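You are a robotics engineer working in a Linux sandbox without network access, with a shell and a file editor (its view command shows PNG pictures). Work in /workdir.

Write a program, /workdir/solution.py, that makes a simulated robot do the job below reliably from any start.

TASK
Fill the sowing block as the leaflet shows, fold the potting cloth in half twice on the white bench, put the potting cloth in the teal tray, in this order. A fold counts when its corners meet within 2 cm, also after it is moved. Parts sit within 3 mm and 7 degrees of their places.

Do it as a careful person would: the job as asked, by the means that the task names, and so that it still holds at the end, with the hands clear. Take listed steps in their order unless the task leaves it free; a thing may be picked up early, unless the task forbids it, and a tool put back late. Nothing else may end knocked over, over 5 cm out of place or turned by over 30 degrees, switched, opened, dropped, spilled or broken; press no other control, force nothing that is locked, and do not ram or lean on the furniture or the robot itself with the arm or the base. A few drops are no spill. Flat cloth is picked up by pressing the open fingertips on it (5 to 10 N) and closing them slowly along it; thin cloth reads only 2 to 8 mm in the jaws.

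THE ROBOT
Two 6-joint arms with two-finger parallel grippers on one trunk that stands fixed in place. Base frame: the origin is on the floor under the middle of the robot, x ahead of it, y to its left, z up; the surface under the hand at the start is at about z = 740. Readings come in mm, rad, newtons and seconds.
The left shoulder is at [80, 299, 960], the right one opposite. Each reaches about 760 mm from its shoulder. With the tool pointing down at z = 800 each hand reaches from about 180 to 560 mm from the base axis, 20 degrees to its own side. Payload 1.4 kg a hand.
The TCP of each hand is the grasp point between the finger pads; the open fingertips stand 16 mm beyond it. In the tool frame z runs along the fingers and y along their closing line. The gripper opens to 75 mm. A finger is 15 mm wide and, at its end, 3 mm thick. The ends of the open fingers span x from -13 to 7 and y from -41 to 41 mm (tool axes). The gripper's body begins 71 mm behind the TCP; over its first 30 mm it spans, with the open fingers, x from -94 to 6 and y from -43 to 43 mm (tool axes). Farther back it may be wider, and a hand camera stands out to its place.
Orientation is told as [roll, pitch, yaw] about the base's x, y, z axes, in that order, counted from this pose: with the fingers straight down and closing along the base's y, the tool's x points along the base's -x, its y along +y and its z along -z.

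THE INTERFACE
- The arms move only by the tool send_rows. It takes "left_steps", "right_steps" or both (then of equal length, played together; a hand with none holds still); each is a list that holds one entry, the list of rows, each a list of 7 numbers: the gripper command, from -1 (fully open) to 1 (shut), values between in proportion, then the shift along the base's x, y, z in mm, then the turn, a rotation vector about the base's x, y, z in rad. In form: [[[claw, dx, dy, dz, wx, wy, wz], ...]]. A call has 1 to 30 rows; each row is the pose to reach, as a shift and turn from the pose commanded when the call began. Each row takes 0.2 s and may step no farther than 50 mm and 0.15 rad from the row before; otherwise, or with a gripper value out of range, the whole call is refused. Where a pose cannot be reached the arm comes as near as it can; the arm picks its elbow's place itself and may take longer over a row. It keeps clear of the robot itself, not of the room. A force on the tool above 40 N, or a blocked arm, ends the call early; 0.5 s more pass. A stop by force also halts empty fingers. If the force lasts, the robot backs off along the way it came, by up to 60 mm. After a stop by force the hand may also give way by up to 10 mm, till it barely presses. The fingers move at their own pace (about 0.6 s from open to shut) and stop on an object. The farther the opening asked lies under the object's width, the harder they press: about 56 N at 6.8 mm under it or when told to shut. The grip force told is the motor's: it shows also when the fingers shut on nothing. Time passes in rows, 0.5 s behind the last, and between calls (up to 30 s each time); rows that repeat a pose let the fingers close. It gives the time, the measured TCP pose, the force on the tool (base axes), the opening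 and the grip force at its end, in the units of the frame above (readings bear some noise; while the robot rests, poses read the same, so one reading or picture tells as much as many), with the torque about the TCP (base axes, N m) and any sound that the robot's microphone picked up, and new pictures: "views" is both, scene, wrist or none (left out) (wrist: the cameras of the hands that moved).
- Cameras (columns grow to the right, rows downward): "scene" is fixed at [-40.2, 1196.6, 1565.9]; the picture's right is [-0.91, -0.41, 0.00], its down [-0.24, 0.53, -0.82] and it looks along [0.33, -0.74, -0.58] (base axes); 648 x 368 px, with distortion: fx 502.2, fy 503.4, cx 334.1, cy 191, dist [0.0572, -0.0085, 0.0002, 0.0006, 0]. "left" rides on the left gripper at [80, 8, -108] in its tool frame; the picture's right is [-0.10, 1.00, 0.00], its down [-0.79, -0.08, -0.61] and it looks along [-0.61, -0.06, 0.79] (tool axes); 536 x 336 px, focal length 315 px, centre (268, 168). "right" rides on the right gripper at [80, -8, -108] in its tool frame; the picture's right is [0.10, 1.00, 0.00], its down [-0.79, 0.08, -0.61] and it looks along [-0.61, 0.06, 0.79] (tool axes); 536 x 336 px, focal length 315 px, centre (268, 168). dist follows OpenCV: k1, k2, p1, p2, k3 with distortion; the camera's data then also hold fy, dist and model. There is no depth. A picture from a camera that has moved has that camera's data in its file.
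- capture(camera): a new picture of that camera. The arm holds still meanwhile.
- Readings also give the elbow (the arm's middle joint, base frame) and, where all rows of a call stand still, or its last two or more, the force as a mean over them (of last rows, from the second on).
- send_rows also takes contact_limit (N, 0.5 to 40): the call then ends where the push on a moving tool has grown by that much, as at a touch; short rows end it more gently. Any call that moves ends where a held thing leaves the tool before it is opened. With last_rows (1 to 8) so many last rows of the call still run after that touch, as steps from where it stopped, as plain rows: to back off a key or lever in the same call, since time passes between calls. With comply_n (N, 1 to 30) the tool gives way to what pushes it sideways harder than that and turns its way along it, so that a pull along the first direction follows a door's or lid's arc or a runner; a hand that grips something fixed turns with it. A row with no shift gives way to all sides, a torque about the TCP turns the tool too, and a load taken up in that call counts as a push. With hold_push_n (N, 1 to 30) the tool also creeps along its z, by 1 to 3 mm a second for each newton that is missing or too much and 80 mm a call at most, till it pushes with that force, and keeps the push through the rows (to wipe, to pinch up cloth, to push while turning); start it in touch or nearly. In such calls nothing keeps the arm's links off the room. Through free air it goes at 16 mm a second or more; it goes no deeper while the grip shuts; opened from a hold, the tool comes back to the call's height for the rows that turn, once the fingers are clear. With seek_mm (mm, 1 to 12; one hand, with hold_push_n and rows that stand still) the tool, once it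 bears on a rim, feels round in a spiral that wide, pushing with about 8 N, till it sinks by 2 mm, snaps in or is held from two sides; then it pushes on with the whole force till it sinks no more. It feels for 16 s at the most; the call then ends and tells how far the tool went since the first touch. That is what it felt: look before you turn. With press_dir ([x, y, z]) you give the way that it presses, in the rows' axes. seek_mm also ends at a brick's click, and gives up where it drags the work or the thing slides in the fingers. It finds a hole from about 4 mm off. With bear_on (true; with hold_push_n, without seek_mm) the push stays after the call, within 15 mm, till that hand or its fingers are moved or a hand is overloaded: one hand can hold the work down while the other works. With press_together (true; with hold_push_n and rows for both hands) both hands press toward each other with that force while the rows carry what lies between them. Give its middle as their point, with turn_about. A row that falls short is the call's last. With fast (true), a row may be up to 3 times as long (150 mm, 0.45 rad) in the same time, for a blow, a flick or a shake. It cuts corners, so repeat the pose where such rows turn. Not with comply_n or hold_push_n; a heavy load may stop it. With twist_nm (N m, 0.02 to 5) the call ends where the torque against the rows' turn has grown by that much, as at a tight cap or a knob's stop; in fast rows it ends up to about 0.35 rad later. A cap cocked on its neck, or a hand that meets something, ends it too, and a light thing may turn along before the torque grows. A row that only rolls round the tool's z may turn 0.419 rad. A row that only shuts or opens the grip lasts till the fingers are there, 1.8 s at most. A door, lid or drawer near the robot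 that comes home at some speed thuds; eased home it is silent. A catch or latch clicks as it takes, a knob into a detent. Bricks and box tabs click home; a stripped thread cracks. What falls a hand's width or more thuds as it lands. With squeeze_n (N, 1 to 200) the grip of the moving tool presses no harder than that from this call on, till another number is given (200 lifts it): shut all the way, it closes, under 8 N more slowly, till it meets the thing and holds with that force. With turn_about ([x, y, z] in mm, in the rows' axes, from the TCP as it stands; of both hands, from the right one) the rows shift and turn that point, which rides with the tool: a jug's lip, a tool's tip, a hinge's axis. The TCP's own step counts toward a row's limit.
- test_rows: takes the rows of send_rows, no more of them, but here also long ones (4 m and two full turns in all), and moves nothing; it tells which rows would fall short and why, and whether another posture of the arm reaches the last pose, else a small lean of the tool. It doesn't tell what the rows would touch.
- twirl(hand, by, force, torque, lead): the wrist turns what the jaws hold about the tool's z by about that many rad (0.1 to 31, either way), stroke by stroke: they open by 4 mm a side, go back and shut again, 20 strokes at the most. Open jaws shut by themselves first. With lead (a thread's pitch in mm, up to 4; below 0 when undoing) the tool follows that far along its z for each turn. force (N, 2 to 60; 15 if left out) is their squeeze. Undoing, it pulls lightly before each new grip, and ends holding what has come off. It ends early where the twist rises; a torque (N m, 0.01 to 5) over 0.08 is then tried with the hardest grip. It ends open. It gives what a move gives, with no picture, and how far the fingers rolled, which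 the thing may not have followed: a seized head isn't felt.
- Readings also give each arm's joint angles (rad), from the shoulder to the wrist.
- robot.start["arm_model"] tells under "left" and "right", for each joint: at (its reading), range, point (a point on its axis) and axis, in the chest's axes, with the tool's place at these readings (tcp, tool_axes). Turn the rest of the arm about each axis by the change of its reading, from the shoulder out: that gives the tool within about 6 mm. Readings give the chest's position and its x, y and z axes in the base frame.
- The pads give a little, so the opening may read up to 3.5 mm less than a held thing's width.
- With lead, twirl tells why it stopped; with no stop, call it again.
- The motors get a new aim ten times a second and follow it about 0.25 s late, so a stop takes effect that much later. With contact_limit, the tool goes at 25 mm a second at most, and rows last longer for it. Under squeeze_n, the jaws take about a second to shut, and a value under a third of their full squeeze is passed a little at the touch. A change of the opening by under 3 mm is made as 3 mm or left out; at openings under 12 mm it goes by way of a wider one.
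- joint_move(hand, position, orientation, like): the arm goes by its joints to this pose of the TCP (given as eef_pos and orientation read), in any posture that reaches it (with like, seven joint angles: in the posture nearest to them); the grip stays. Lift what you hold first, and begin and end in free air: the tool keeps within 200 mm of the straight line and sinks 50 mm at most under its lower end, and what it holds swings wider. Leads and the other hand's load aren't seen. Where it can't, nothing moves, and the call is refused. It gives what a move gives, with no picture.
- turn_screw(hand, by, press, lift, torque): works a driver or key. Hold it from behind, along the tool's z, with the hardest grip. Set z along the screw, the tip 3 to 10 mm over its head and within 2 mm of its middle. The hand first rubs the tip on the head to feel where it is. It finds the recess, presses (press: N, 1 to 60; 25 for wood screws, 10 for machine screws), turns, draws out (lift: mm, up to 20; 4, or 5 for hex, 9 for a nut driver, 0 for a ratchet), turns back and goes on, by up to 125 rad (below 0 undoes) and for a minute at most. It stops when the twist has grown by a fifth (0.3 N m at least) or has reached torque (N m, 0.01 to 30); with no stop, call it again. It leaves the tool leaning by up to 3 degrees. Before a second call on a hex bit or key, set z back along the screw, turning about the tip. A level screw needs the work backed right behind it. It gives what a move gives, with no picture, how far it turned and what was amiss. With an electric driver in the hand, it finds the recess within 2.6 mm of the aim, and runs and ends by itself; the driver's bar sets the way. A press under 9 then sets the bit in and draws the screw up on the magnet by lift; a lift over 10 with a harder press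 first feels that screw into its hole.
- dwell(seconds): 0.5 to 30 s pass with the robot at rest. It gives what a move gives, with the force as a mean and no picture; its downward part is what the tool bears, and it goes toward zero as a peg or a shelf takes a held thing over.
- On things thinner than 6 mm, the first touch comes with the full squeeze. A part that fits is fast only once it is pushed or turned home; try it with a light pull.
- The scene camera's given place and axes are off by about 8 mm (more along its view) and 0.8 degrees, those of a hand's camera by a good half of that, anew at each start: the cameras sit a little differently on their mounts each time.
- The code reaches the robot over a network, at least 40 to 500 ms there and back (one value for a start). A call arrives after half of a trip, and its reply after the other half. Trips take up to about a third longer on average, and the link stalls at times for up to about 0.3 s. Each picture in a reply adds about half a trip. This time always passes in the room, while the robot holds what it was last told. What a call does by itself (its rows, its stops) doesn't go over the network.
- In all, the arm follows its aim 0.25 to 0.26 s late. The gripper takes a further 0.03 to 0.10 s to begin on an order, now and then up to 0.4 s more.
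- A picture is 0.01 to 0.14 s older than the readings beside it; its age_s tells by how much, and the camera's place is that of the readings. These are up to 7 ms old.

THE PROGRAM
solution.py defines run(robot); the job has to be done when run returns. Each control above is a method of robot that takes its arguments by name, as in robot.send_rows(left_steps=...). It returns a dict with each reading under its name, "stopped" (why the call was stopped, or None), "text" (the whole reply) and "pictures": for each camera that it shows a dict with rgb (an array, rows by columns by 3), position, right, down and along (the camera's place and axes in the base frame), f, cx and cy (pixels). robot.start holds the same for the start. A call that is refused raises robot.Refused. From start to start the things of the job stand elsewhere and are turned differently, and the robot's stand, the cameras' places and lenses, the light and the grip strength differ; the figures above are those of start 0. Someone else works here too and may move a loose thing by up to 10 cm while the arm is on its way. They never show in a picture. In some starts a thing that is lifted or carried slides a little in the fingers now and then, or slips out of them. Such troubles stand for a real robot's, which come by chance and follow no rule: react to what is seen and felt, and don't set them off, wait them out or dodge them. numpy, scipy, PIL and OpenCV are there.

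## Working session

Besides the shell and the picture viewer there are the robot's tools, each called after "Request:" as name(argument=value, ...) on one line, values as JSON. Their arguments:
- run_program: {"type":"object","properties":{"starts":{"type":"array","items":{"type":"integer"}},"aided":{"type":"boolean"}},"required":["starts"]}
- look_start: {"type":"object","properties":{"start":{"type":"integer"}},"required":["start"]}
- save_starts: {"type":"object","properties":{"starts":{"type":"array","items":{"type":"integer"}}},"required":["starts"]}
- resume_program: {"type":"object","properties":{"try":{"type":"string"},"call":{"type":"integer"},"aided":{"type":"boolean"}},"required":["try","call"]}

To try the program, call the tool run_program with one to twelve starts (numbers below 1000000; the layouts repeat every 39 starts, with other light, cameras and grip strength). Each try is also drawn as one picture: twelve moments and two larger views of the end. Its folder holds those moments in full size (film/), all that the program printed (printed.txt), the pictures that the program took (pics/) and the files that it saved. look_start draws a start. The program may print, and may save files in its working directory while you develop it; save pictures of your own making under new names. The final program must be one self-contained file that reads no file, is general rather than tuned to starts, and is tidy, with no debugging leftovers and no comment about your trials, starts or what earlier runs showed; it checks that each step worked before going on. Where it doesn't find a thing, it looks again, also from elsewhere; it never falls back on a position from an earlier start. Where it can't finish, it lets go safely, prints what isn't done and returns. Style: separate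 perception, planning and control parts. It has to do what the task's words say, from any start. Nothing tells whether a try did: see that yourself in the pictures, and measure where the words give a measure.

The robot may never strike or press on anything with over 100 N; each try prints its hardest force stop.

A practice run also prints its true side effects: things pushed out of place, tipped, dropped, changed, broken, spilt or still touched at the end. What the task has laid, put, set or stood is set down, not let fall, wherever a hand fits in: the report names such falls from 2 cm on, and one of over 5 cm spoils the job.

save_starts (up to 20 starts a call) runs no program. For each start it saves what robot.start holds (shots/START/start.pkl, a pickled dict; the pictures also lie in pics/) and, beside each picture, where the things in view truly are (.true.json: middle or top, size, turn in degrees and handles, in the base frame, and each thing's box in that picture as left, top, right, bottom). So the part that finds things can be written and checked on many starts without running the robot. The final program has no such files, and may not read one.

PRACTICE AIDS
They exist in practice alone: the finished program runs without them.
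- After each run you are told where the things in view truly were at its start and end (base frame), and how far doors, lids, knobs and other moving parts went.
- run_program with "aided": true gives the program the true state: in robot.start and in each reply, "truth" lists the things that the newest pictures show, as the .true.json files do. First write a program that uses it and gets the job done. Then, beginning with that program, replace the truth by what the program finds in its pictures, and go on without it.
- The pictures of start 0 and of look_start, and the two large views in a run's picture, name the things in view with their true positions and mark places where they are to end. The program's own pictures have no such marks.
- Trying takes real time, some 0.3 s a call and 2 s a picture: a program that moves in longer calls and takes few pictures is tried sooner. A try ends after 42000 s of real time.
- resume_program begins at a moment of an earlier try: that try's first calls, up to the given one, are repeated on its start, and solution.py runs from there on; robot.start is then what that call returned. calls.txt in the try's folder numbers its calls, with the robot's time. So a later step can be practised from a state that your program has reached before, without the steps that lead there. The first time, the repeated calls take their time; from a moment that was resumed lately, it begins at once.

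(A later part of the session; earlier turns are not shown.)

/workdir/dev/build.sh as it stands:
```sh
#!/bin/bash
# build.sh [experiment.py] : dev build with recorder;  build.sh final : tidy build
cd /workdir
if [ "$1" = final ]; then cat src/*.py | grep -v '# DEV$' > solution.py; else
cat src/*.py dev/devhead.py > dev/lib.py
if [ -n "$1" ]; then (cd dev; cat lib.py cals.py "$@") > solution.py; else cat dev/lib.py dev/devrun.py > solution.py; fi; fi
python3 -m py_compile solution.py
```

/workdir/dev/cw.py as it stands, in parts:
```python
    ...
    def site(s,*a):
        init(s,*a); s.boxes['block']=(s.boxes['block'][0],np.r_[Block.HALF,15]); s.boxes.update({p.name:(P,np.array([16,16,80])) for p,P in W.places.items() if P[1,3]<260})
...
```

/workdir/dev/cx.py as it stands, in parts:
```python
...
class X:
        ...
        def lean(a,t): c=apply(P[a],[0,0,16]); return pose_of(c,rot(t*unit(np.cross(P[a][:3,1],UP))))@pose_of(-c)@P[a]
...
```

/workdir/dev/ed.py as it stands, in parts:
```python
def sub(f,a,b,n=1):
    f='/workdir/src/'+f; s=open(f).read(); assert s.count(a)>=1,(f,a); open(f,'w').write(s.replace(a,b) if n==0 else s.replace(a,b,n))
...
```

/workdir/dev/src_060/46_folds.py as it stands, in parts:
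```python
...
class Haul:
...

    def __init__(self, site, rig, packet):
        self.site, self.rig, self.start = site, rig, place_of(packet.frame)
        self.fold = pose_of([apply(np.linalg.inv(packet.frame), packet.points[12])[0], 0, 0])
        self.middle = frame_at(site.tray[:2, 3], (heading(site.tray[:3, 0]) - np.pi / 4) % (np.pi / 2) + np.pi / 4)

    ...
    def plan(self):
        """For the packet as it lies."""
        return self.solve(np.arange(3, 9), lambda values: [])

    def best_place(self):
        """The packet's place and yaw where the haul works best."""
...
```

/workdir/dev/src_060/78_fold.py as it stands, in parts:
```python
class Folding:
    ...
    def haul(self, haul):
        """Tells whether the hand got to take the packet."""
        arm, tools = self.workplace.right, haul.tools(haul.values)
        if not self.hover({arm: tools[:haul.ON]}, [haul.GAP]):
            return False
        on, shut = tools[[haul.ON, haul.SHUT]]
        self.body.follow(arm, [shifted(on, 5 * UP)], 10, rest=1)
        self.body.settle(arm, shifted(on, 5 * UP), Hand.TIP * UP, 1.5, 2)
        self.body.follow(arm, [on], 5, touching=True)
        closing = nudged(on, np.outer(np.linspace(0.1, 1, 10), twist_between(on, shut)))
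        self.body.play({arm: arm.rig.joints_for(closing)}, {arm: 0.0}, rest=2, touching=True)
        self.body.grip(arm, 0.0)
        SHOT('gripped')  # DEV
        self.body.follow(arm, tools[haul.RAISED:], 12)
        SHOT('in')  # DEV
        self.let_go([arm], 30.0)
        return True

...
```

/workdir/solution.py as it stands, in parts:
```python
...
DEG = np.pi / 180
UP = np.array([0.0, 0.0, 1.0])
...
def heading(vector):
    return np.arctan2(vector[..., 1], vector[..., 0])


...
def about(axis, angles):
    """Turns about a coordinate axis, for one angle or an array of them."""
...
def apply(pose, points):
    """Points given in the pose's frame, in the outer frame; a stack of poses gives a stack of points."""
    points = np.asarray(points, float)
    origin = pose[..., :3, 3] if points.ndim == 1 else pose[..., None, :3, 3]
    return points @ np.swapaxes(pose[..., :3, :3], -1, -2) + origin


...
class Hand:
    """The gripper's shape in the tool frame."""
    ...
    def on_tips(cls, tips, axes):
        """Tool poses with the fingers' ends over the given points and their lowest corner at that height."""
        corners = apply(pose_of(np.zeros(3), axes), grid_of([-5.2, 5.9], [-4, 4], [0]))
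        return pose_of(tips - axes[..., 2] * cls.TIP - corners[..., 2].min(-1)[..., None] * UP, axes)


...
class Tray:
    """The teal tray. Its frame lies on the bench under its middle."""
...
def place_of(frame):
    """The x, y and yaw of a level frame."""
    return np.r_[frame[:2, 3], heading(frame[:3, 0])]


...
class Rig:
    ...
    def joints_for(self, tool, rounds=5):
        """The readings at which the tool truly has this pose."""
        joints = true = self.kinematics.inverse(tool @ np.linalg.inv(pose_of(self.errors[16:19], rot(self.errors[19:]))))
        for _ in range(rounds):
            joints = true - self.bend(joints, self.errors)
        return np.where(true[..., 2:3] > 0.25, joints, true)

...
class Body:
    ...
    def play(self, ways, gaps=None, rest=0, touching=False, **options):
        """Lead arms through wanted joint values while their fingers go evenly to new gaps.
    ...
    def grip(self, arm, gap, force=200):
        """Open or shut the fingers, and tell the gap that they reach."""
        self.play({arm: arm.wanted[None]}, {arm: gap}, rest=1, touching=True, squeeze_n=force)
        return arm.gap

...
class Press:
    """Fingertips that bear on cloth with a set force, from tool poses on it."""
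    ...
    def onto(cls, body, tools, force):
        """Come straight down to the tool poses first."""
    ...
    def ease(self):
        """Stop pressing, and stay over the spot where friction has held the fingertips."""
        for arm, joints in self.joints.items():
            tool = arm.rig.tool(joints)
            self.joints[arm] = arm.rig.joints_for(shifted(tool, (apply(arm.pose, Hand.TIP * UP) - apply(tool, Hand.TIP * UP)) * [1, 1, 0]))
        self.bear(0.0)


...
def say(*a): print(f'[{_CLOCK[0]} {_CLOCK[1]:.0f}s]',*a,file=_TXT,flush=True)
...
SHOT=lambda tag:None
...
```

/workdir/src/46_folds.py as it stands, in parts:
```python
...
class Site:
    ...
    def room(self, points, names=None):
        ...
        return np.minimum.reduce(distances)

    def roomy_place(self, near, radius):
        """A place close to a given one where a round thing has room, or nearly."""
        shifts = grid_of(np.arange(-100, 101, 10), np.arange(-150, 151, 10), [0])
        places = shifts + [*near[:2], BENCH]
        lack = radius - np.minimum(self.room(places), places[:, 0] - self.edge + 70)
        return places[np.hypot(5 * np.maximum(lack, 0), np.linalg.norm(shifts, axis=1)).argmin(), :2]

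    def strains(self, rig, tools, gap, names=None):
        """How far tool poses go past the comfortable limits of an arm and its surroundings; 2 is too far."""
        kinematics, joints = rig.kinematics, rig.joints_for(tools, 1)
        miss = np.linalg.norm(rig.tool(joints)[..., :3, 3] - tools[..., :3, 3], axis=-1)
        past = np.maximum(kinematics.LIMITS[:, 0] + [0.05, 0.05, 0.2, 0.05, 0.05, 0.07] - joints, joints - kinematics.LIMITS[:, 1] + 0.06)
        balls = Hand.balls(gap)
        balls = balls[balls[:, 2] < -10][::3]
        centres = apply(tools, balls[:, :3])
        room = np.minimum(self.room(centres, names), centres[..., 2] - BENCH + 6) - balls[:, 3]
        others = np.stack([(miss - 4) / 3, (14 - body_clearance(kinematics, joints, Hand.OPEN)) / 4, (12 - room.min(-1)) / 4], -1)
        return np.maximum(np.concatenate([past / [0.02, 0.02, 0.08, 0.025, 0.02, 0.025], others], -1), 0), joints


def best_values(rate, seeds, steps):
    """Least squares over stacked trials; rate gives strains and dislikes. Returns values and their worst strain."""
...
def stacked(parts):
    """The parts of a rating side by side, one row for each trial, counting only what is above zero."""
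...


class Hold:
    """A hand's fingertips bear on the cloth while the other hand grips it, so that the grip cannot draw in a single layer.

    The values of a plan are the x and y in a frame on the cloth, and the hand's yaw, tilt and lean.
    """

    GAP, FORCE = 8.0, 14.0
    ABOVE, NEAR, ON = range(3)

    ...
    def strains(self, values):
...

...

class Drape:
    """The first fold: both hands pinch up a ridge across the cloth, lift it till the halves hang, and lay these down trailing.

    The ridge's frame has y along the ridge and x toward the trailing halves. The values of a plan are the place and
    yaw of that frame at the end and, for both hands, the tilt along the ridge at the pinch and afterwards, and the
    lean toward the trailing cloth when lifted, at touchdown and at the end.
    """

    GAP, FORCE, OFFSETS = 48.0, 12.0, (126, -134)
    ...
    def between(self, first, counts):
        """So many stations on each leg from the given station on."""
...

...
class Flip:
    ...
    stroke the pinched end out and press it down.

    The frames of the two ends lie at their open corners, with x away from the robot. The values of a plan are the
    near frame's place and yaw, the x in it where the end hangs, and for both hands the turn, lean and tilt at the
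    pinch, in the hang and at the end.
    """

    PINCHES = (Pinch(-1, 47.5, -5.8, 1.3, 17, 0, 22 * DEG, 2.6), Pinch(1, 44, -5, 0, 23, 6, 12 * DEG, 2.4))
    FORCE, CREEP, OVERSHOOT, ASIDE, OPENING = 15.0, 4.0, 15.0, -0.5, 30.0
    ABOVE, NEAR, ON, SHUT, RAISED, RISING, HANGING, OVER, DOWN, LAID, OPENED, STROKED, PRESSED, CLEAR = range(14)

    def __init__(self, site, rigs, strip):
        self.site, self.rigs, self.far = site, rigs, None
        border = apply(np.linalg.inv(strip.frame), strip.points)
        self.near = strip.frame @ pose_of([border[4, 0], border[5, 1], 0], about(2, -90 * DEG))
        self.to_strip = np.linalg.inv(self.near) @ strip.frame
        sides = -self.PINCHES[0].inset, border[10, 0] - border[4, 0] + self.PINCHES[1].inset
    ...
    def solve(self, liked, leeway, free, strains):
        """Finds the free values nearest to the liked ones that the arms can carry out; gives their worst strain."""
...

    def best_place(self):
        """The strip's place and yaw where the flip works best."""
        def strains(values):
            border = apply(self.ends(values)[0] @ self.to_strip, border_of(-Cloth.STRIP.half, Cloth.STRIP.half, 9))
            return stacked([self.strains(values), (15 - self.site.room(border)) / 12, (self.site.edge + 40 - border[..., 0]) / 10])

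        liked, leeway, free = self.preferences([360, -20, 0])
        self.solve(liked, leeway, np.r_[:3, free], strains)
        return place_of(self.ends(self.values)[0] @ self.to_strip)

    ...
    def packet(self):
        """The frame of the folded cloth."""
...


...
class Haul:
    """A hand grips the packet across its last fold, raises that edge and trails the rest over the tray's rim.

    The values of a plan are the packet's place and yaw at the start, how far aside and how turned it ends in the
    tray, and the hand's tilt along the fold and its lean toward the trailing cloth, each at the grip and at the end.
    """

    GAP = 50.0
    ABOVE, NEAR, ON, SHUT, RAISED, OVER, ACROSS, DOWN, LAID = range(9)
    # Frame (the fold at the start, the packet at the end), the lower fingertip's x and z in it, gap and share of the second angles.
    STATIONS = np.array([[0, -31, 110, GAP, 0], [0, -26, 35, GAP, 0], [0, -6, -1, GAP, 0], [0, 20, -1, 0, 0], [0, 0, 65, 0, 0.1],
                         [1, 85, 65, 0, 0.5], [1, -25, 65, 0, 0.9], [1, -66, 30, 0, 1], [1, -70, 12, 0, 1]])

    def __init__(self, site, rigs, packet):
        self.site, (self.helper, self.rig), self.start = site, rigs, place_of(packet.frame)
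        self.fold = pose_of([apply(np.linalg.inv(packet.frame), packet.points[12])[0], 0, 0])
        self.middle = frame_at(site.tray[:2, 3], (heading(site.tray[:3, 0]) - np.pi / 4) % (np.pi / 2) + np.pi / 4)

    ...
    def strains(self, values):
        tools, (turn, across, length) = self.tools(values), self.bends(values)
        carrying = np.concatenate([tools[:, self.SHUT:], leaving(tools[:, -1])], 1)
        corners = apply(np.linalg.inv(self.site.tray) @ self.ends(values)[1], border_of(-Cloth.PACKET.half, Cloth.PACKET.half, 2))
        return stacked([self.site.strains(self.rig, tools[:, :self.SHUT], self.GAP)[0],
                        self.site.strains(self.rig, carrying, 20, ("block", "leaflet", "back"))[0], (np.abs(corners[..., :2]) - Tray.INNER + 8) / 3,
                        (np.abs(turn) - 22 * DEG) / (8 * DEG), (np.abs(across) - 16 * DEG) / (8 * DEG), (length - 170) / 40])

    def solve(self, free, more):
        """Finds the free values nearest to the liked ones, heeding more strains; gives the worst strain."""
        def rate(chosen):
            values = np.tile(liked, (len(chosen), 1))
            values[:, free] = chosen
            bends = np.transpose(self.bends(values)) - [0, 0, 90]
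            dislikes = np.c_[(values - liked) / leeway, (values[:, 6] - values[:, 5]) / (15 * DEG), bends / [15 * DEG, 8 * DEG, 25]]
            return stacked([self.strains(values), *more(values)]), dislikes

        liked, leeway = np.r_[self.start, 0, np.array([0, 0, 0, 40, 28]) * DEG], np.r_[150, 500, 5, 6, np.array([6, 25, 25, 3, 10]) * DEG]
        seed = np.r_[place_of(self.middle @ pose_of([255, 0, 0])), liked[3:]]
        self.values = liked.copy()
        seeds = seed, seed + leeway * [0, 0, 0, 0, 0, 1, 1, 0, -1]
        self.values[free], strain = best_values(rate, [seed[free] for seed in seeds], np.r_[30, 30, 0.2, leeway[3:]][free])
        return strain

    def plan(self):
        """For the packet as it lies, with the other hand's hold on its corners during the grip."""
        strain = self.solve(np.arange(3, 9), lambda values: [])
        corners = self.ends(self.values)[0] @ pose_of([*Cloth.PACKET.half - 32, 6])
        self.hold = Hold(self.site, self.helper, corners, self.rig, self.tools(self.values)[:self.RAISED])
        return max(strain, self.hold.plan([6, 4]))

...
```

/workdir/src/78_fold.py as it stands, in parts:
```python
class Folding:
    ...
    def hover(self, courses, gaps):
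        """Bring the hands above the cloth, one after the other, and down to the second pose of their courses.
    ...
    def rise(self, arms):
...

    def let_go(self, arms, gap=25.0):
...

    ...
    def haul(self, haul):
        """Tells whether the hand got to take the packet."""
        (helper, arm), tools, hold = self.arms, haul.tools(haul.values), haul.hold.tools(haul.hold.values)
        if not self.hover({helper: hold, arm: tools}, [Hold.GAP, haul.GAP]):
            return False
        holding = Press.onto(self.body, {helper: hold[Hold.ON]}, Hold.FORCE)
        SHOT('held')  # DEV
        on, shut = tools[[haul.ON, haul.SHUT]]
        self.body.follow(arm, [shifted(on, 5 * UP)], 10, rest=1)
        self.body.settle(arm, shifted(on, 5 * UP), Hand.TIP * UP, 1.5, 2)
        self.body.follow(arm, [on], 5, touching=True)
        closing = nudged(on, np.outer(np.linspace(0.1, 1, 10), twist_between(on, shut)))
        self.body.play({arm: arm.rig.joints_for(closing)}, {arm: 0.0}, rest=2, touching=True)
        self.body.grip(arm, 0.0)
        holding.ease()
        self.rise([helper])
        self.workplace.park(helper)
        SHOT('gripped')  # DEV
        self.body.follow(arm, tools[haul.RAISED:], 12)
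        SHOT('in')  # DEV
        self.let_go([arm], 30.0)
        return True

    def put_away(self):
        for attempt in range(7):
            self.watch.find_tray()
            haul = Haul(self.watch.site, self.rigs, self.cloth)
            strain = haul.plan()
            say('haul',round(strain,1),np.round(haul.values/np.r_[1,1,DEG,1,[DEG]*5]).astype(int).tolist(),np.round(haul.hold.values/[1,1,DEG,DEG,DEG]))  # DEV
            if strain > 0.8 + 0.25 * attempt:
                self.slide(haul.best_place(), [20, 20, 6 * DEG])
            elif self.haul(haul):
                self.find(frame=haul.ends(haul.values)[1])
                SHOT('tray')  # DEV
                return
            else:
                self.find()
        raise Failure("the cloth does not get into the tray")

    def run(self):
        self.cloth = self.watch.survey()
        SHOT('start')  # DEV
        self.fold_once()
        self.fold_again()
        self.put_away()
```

View /workdir/view/a.png

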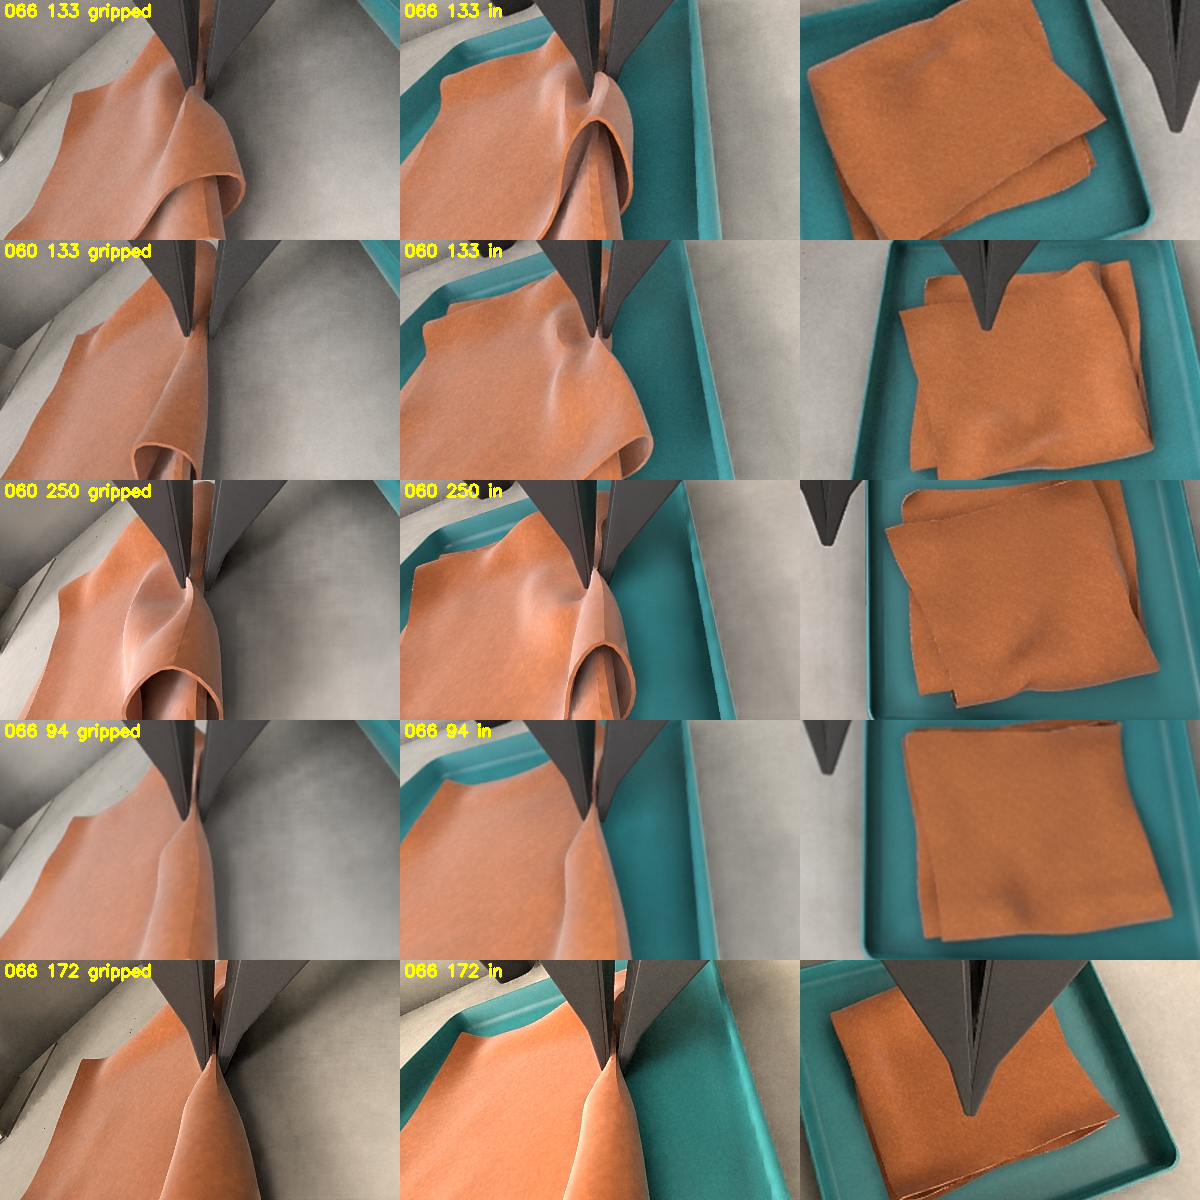

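```bash
cd /workdir/dev; cp -r ../src src_066; python3 - <<'EOF'
from ed import *
between('46_folds.py','class Hold:','class Drape:','''class Pat:
    """A hand presses the packet's corners flat in the tray, since the pinch leaves the top one curled up.

    The values of a plan are the hand's yaw, tilt and lean.
    """

    GAP, FORCE, INSET = 6.0, 10.0, (11, 8)

    def __init__(self, site, rig, packet):
        border = apply(np.linalg.inv(packet.frame), packet.points)
        self.site, self.rig, self.spot = site, rig, apply(packet.frame, [*(border[[4, 5], [0, 1]] - self.INSET), 9])

    def tools(self, values):
        """Above the spot, near it and on it."""
        axes = about(2, values[..., 0]) @ about(0, values[..., 2]) @ about(1, np.pi - values[..., 1])
        return Hand.on_tips(self.spot + np.outer([110, 45, 0], UP), np.repeat(axes[..., None, :, :], 3, -3))

    def plan(self):
        """Finds the most upright hand that the arm can bring there; gives its worst strain."""
        def rate(values):
            return stacked([self.site.strains(self.rig, self.tools(values), self.GAP)[0]]), (values - liked) / leeway

        liked, leeway = np.r_[heading(self.spot - self.rig.kinematics.base), 0, 0], np.array([60, 30, 25]) * DEG
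        self.values, strain = best_values(rate, liked + leeway * np.array([[0, 0.7, 0], [1, 0.5, 0], [-1, 0.5, 0]]), leeway)
        return strain


''')
sub('46_folds.py','''    def roomy_place(''','''    def hand_room(self, points):
        """A hand may also reach into the tray."""
        inside = (Tray.INNER - np.abs(apply(np.linalg.inv(self.tray), points)[..., :2])).min(-1)
        return np.minimum(self.room(points, ("block", "leaflet", "back")), np.maximum(self.room(points, ("tray",)), inside))

    def roomy_place(''')
sub('46_folds.py','def strains(self, rig, tools, gap, names=None):','def strains(self, rig, tools, gap):')
sub('46_folds.py','self.room(centres, names)','self.hand_room(centres)')
sub('46_folds.py','''self.site.strains(self.rig, carrying, 20, ("block", "leaflet", "back"))[0], (np''','''self.site.strains(self.rig, carrying, 20)[0], (np''')
sub('46_folds.py','''    def __init__(self, site, rigs, packet):
        self.site, (self.helper, self.rig), self.start = site, rigs, place_of(packet.frame)''','''    def __init__(self, site, rig, packet):
        self.site, self.rig, self.start = site, rig, place_of(packet.frame)''')
between('46_folds.py','''        """For the packet as it lies, with''','    def best_place','''        """For the packet as it lies."""
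        return self.solve(np.arange(3, 9), lambda values: [])

''')
sub('46_folds.py','''    GAP = 50.0
    ABOVE, NEAR, ON, SHUT, RAISED, OVER''','''    GAP, LEAN = 50.0, 40 * DEG
    ABOVE, NEAR, ON, SHUT, RAISED, OVER''')
sub('46_folds.py','np.r_[self.start, 0, np.array([0, 0, 0, 40, 28]) * DEG]','np.r_[self.start, 0, 0, 0, 0, self.LEAN, 28 * DEG]')
sub('46_folds.py','15.0, 4.0, 15.0, -0.5, 30.0','15.0, 4.0, 13.0, 0.5, 30.0')
between('78_fold.py','        (helper, arm), tools, hold =','        on, shut =','''        arm, tools = self.workplace.right, haul.tools(haul.values)
        if not self.hover({arm: tools[:haul.ON]}, [haul.GAP]):
            return False
''')
between('78_fold.py','        self.body.play({arm: arm.rig.joints_for(closing)}',"        SHOT('gripped')",'''        SHOT('beak')  # DEV
        self.body.play({arm: arm.rig.joints_for(closing)}, {arm: 0.0}, rest=4, touching=True, squeeze_n=5)
        say('  gentle',arm.gap)  # DEV
        self.body.grip(arm, 0.0)
''')
sub('78_fold.py',"""        SHOT('gripped')  # DEV
""","""        SHOT('gripped')  # DEV
        if arm.gap < self.HOLDING:
            self.let_go([arm])
            return False
""")
sub('78_fold.py','Haul(self.watch.site, self.rigs, self.cloth)','Haul(self.watch.site, self.rigs[1], self.cloth)')
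sub('78_fold.py',',np.round(haul.hold.values/[1,1,DEG,DEG,DEG]))',')')
sub('78_fold.py','''    def run(self):''','''    def pat(self):
        arm, pat = self.workplace.right, Pat(self.watch.site, self.rigs[1], self.cloth)
        strain = pat.plan()
        say('pat',round(strain,1),np.round(pat.values/DEG))  # DEV
        tools = pat.tools(pat.values)
        if strain < 2 and self.hover({arm: tools}, [pat.GAP]):
            press = Press.onto(self.body, {arm: tools[-1]}, pat.FORCE)
            SHOT('push')  # DEV
            press.ease()
            self.rise([arm])
        SHOT('patted')  # DEV

    def run(self):''')
sub('78_fold.py','''        self.put_away()
''','''        self.put_away()
        self.pat()
''')
EOF
cat > v1.py <<'EOF'
V={n:dict(bite=b,lean=l) for n,b,l in ((2,12,40),(11,9,40),(12,12,40),(13,9,48),(16,6,40),(23,12,48),(55,9,40),(94,12,40),(133,9,48),(172,6,48),(211,9,40),(250,12,48))}
def vary(F,v):
    b=v['bite']; Haul.LEAN=v['lean']*DEG; g=Haul.GAP=42.; S=Haul.STATIONS=Haul.STATIONS.astype(float); S[:3,3]=g
    S[2,1]=b+6-g*np.cos(Haul.LEAN); S[:2,1]=S[2,1]-[25,20]; S[3,1]=b; S[4:,1]+=b-20
EOF
cat dry.sh; ./build.sh cw.py v1.py; cp ../solution.py /tmp/sol_keep.py; echo "" > devrun.py; ./build.sh; ./dry.sh 16 12 23 2 2>&1 | cut -c1-200 | grep -v "search\|settle\|unmoved" | tail -40
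```

```text
#!/bin/bash
cd /workdir/dev; echo "$@" | tr ' ' '\n' | xargs -P 2 -I{} sh -c 'K=drape,flip,haul,slide OMP_NUM_THREADS=1 OPENBLAS_NUM_THREADS=1 python3 fake.py {} > /tmp/fk_{}.txt 2>&1'
python3 - "$@" <<'P'
import re,sys
for i in sys.argv[1:]:
    t=open(f'/tmp/fk_{i}.txt').read()
    for w,k in (('drape','D'),('flip','F')): t=re.sub(w+r' ([\d.]+) \[([^,]*),([^,]*),([^,]*),[^\]]*\]',k+r'\1(\2\3\4)',t)
    t=re.sub(r'haul (\d\d+\.\d|[3-9]\.\d) \[[^\]]*\] \|','',t); t=re.sub(r'flip inf False \||CLOSE [\d ]* (10|9) \|','',t)
    t=re.sub(r'slide (\d) ([\d.]+) \[[^\]]*\] \[[^\]]*\]',r's\1:\2',t)
    print(re.sub(r' +',' ',t.strip().replace(',',''))[-300:])
P
16 [ 497. -458. -101.] D0.2(310 -73 1) |s1:0.1 |F0.4(319 -66 -5) |s1:0.4 |haul 0.4 [540 -196 79 1 1 12 16 40 22] |198
12 [ 624. -404. -89.] D0.2(321 -39 2) |s1:1.2 |F0.4(359 26 -3) |s1:0.1 |haul 0.5 [626 -145 89 1 -2 26 35 40 20] |196
23 [ 640. -447. -96.] D8.1(319 -54 1) |s1:0.0 |D0.1(319 -28 1) |s1:1.3 |F0.4(360 30 -4) |s1:0.1 |haul 0.4 [678 -196 78 1 -2 28 38 40 19] |217
2 [ 562. -343. -69.] D0.6(319 -30 1) |s1:1.3 |F0.4(352 38 -3) |s1:0.2 |haul 0.3 [480 -103 110 0 -3 23 32 40 19] |194
```

```bash
cd /workdir/dev; sed -i 's/K=drape,flip,haul,slide/K=drape,flip,haul,slide,pat/' dry.sh; sed -i 's/GAP, LEAN = 50.0, 40 \* DEG/GAP, LEAN = 50.0, 48 * DEG/' lib.py; ./dry.sh 16 12 23 2 13 11 2>&1 | cut -c1-220; cat fake.py | cut -c1-240; cp /tmp/sol_keep.py ../solution.py
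```

```text
16 [ 497. -458. -101.] D0.2(310 -73 1) |s1:0.1 |F0.4(319 -66 -5) |s1:0.4 |haul 0.4 [540 -196 79 1 1 12 16 40 22] |pat 0.0 [-11. 0. 0.] |198
12 [ 624. -404. -89.] D0.2(321 -39 2) |s1:1.2 |F0.4(359 26 -3) |s1:0.1 |haul 0.5 [626 -145 89 1 -2 26 35 40 20] |pat 0.1 [-4. 10. -0.] |196
23 [ 640. -447. -96.] D8.1(319 -54 1) |s1:0.0 |D0.1(319 -28 1) |s1:1.3 |F0.4(360 30 -4) |s1:0.1 |haul 0.4 [678 -196 78 1 -2 28 38 40 19] |pat 0.0 [-8. 16. -0.] |217
2 [ 562. -343. -69.] D0.6(319 -30 1) |s1:1.3 |F0.4(352 38 -3) |s1:0.2 |haul 0.3 [480 -103 110 0 -3 23 32 40 19] |pat 0.0 [-0. -0. 0.] |194
13 [ 611. -352. -95.] D7.9(317 -30 0) |s0:0.0 |D0.1(319 -29 1) |s1:1.3 |F0.3(355 35 -2) |s1:0.5 |haul 0.5 [600 -83 92 2 3 21 28 40 22] |pat 0.0 [3. 7. 0.] |224
11 [ 582. -432. -78.] D0.1(308 -34 1) |s1:0.1 |F0.3(330 17 -1) |s1:0.1 |haul 0.4 [525 -182 106 0 -2 30 40 40 20] |pat 0.0 [-10. 0. 0.] |196
"""dry run of solution.py with a perfect robot and an ideal cloth"""
import sys,os,numpy as np,pickle; sys.path.insert(0,'/workdir'); from common import *
LAY=pickle.load(open('/workdir/dev/layouts.pkl','rb')); os.makedirs('/tmp/fk',exist_ok=True); os.chdir('/tmp/fk')
import solution as S
class Fake:
    Refused=ValueError
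    def __init__(s,n):
        s.start=dict(load(n)); s.T=truth(n); s.start['truth']=list(s.T.values()); s.t=0
        s.P={a:S.read_pose(s.start,a) for a in ('left','right')}; s.g={a:75. for a in s.P}; s.k={a:S.Kinematics(s.start,a) for a in s.P}; s.wr=999
    def reply(s):
        r=dict(stopped=None,text='',time_s=s.t,truth=list(s.T.values()),pictures={})
        for a,P in s.P.items(): r.update({a+'_eef_pos':P[:3,3].tolist(),a+'_orientation':Rot.from_matrix(P[:3,:3]@S.about(1,-np.pi)).as_euler('xyz').tolist(),a+'_finger_gap':max(s.g[a],2.),a+'_contact_force':[0,0,0]})
        return r
    def send_rows(s,**k):
        ways={}
        for a in s.P:
            if a+'_steps' in k:
                rows=np.array(k[a+'_steps'][0]); d=np.diff(np.r_[np.zeros((1,6)),rows[:,1:]],axis=0); R=Rot.from_rotvec(np.r_[np.zeros((1,3)),rows[:,4:]])
                assert np.linalg.norm(d[:,:3],axis=1).max()<=50.01 and (R[1:]*R[:-1].inv()).magnitude().max()<=.1501,('step',a,np.linalg.norm(d[:,:3],axis=1).max(),(R[1:]*R[:-1].inv()).magnitude().max())
                ways[a]=S.nudged(s.P[a],rows[:,1:]); s.P[a]=ways[a][-1]; s.g[a]=(1-rows[-1,0])*37.5; n=len(rows)
        d=S.room_between(*[S.arm_balls(s.k[a],s.k[a].inverse(ways.get(a,s.P[a][None]))) for a in s.P]); s.wr=min(s.wr,d.min()); d.min()<10 and print("CLOSE",S._CLOCK[0],d.argmin(),n,round(d.min()),end=" |")
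        s.t+=n*.2+.5; return s.reply()
    def dwell(s,seconds): s.t+=seconds; return s.reply()
    def test_rows(s,**k): return dict(text='fine')
    def capture(s,camera): return dict(pictures={camera:s.start['pictures'][camera]})
if __name__=='__main__':
    tr=lambda o,f:S.Trace(o,f,np.zeros(20)); um=S.Watch.unmoved
    S.Watch.find_cloth=lambda s,o,f:(s.look_over(S.apply(f,o.points),1),tr(o,f))[1]; S.Watch.find_tray=lambda s,v=():None; S.Watch.unmoved=lambda *a:True; S.Watch.far_end=lambda s,f:f
    S.say=lambda *a: print(*a,end=' |') if str(a[0]).strip().startswith(tuple(os.environ.get('K','haul,slide,STOP').split(','))) else None
    for n in map(int,sys.argv[1:]):
        l=LAY[n%39]; C=l['C']; c=C.mean(0); t=l['tray'] or [c[0],c[1]-320,-90]
        def survey(s): s.edge=max(160,l['edge']); s.tray=tr(S.Tray.OUTER,S.frame_at(t[:2],t[2]*S.DEG)); return tr(S.Cloth.OPEN,S.frame_at(c,S.heading(C[0]+C[3]-C[1]-C[2])-np.pi/2))
        S.Watch.survey=survey; S._CLOCK[:]=0,0; r=S.Recorder(Fake(n)); W=S.Workplace(r); W.block=S.pose_of([*l['block'][:2],768],S.about(2,l['block'][2]*S.DEG)); print(n,np.round(t),end=' ')
        try: S.Folding(W).run()
        except S.Failure as e: print('FAIL',e,end='')
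        print(round(S._CLOCK[1]))
```

```bash
cd /workdir/dev; ./build.sh; sed -i 's/GAP, LEAN = 50.0, 40 \* DEG/GAP, LEAN = 42.0, 48 * DEG/' ../solution.py; ./dry.sh 16 23 13 11 2>&1 | cut -c1-220; cp /tmp/sol_keep.py ../solution.py
```

```text
16 [ 497. -458. -101.] D0.2(310 -73 1) |s1:0.1 |F0.4(319 -66 -5) |s1:0.4 |haul 0.4 [540 -196 79 1 1 12 16 40 22] |pat 0.0 [-11. 0. 0.] |198
23 [ 640. -447. -96.] D8.1(319 -54 1) |s1:0.0 |D0.1(319 -28 1) |s1:1.3 |F0.4(360 30 -4) |s1:0.1 |haul 0.4 [678 -196 78 1 -2 28 38 40 19] |pat 0.0 [-8. 16. -0.] |217
13 [ 611. -352. -95.] D7.9(317 -30 0) |s0:0.0 |D0.1(319 -29 1) |s1:1.3 |F0.3(355 35 -2) |s1:0.5 |haul 0.5 [600 -83 92 2 3 21 28 40 22] |pat 0.0 [3. 7. 0.] |224
11 [ 582. -432. -78.] D0.1(308 -34 1) |s1:0.1 |F0.3(330 17 -1) |s1:0.1 |haul 0.4 [525 -182 106 0 -2 30 40 40 20] |pat 0.0 [-10. 0. 0.] |196
```

```bash
cd /workdir/dev; ./build.sh; rm -rf ../__pycache__; sed -i 's/GAP, LEAN = 50.0, 40 \* DEG/GAP, LEAN = 42.0, 48 * DEG/' ../solution.py; ./dry.sh 16 23 13 11 2>&1 | cut -c1-220; cp /tmp/sol_keep.py ../solution.py
```

```text
16 [ 497. -458. -101.] D0.2(310 -73 1) |s1:0.1 |F0.4(319 -66 -5) |s1:0.3 |haul 1.3 [540 -194 80 1 1 18 17 43 23] |s1:0.0 |haul 1.3 [543 -201 80 0 0 18 16 43 23] |pat 0.0 [-11. 0. 0.] |216
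23 [ 640. -447. -96.] D8.1(319 -54 1) |s1:0.0 |D0.1(319 -28 1) |s1:1.3 |F0.4(360 30 -4) |s1:0.1 |haul 0.5 [693 -165 73 2 -2 31 37 47 21] |pat 0.0 [-7. 16. -0.] |217
13 [ 611. -352. -95.] D7.9(317 -30 0) |s0:0.0 |D0.1(319 -29 1) |s1:1.3 |F0.3(355 35 -2) |s1:0.4 |haul 1.2 [600 -82 94 2 2 22 28 43 22] |s1:0.1 |haul 1.2 [600 -83 95 2 2 22 28 43 22] |pat 0.0 [3. 7. 0.] |246
11 [ 582. -432. -78.] D0.1(308 -34 1) |s1:0.1 |F0.3(330 17 -1) |s1:0.1 |haul 0.5 [533 -148 99 1 -3 32 39 46 20] |pat 0.0 [-10. 0. 0.] |193
```

```bash
cd /workdir/dev; sed -i 's/,48)/,40)/g; s/(13,9,40)/(13,6,40)/; s/(250,12,40)/(250,6,40)/' v1.py; head -1 v1.py; ./build.sh cw.py v1.py
```

```text
V={n:dict(bite=b,lean=l) for n,b,l in ((2,12,40),(11,9,40),(12,12,40),(13,6,40),(16,6,40),(23,12,40),(55,9,40),(94,12,40),(133,9,40),(172,6,40),(211,9,40),(250,6,40))}
```

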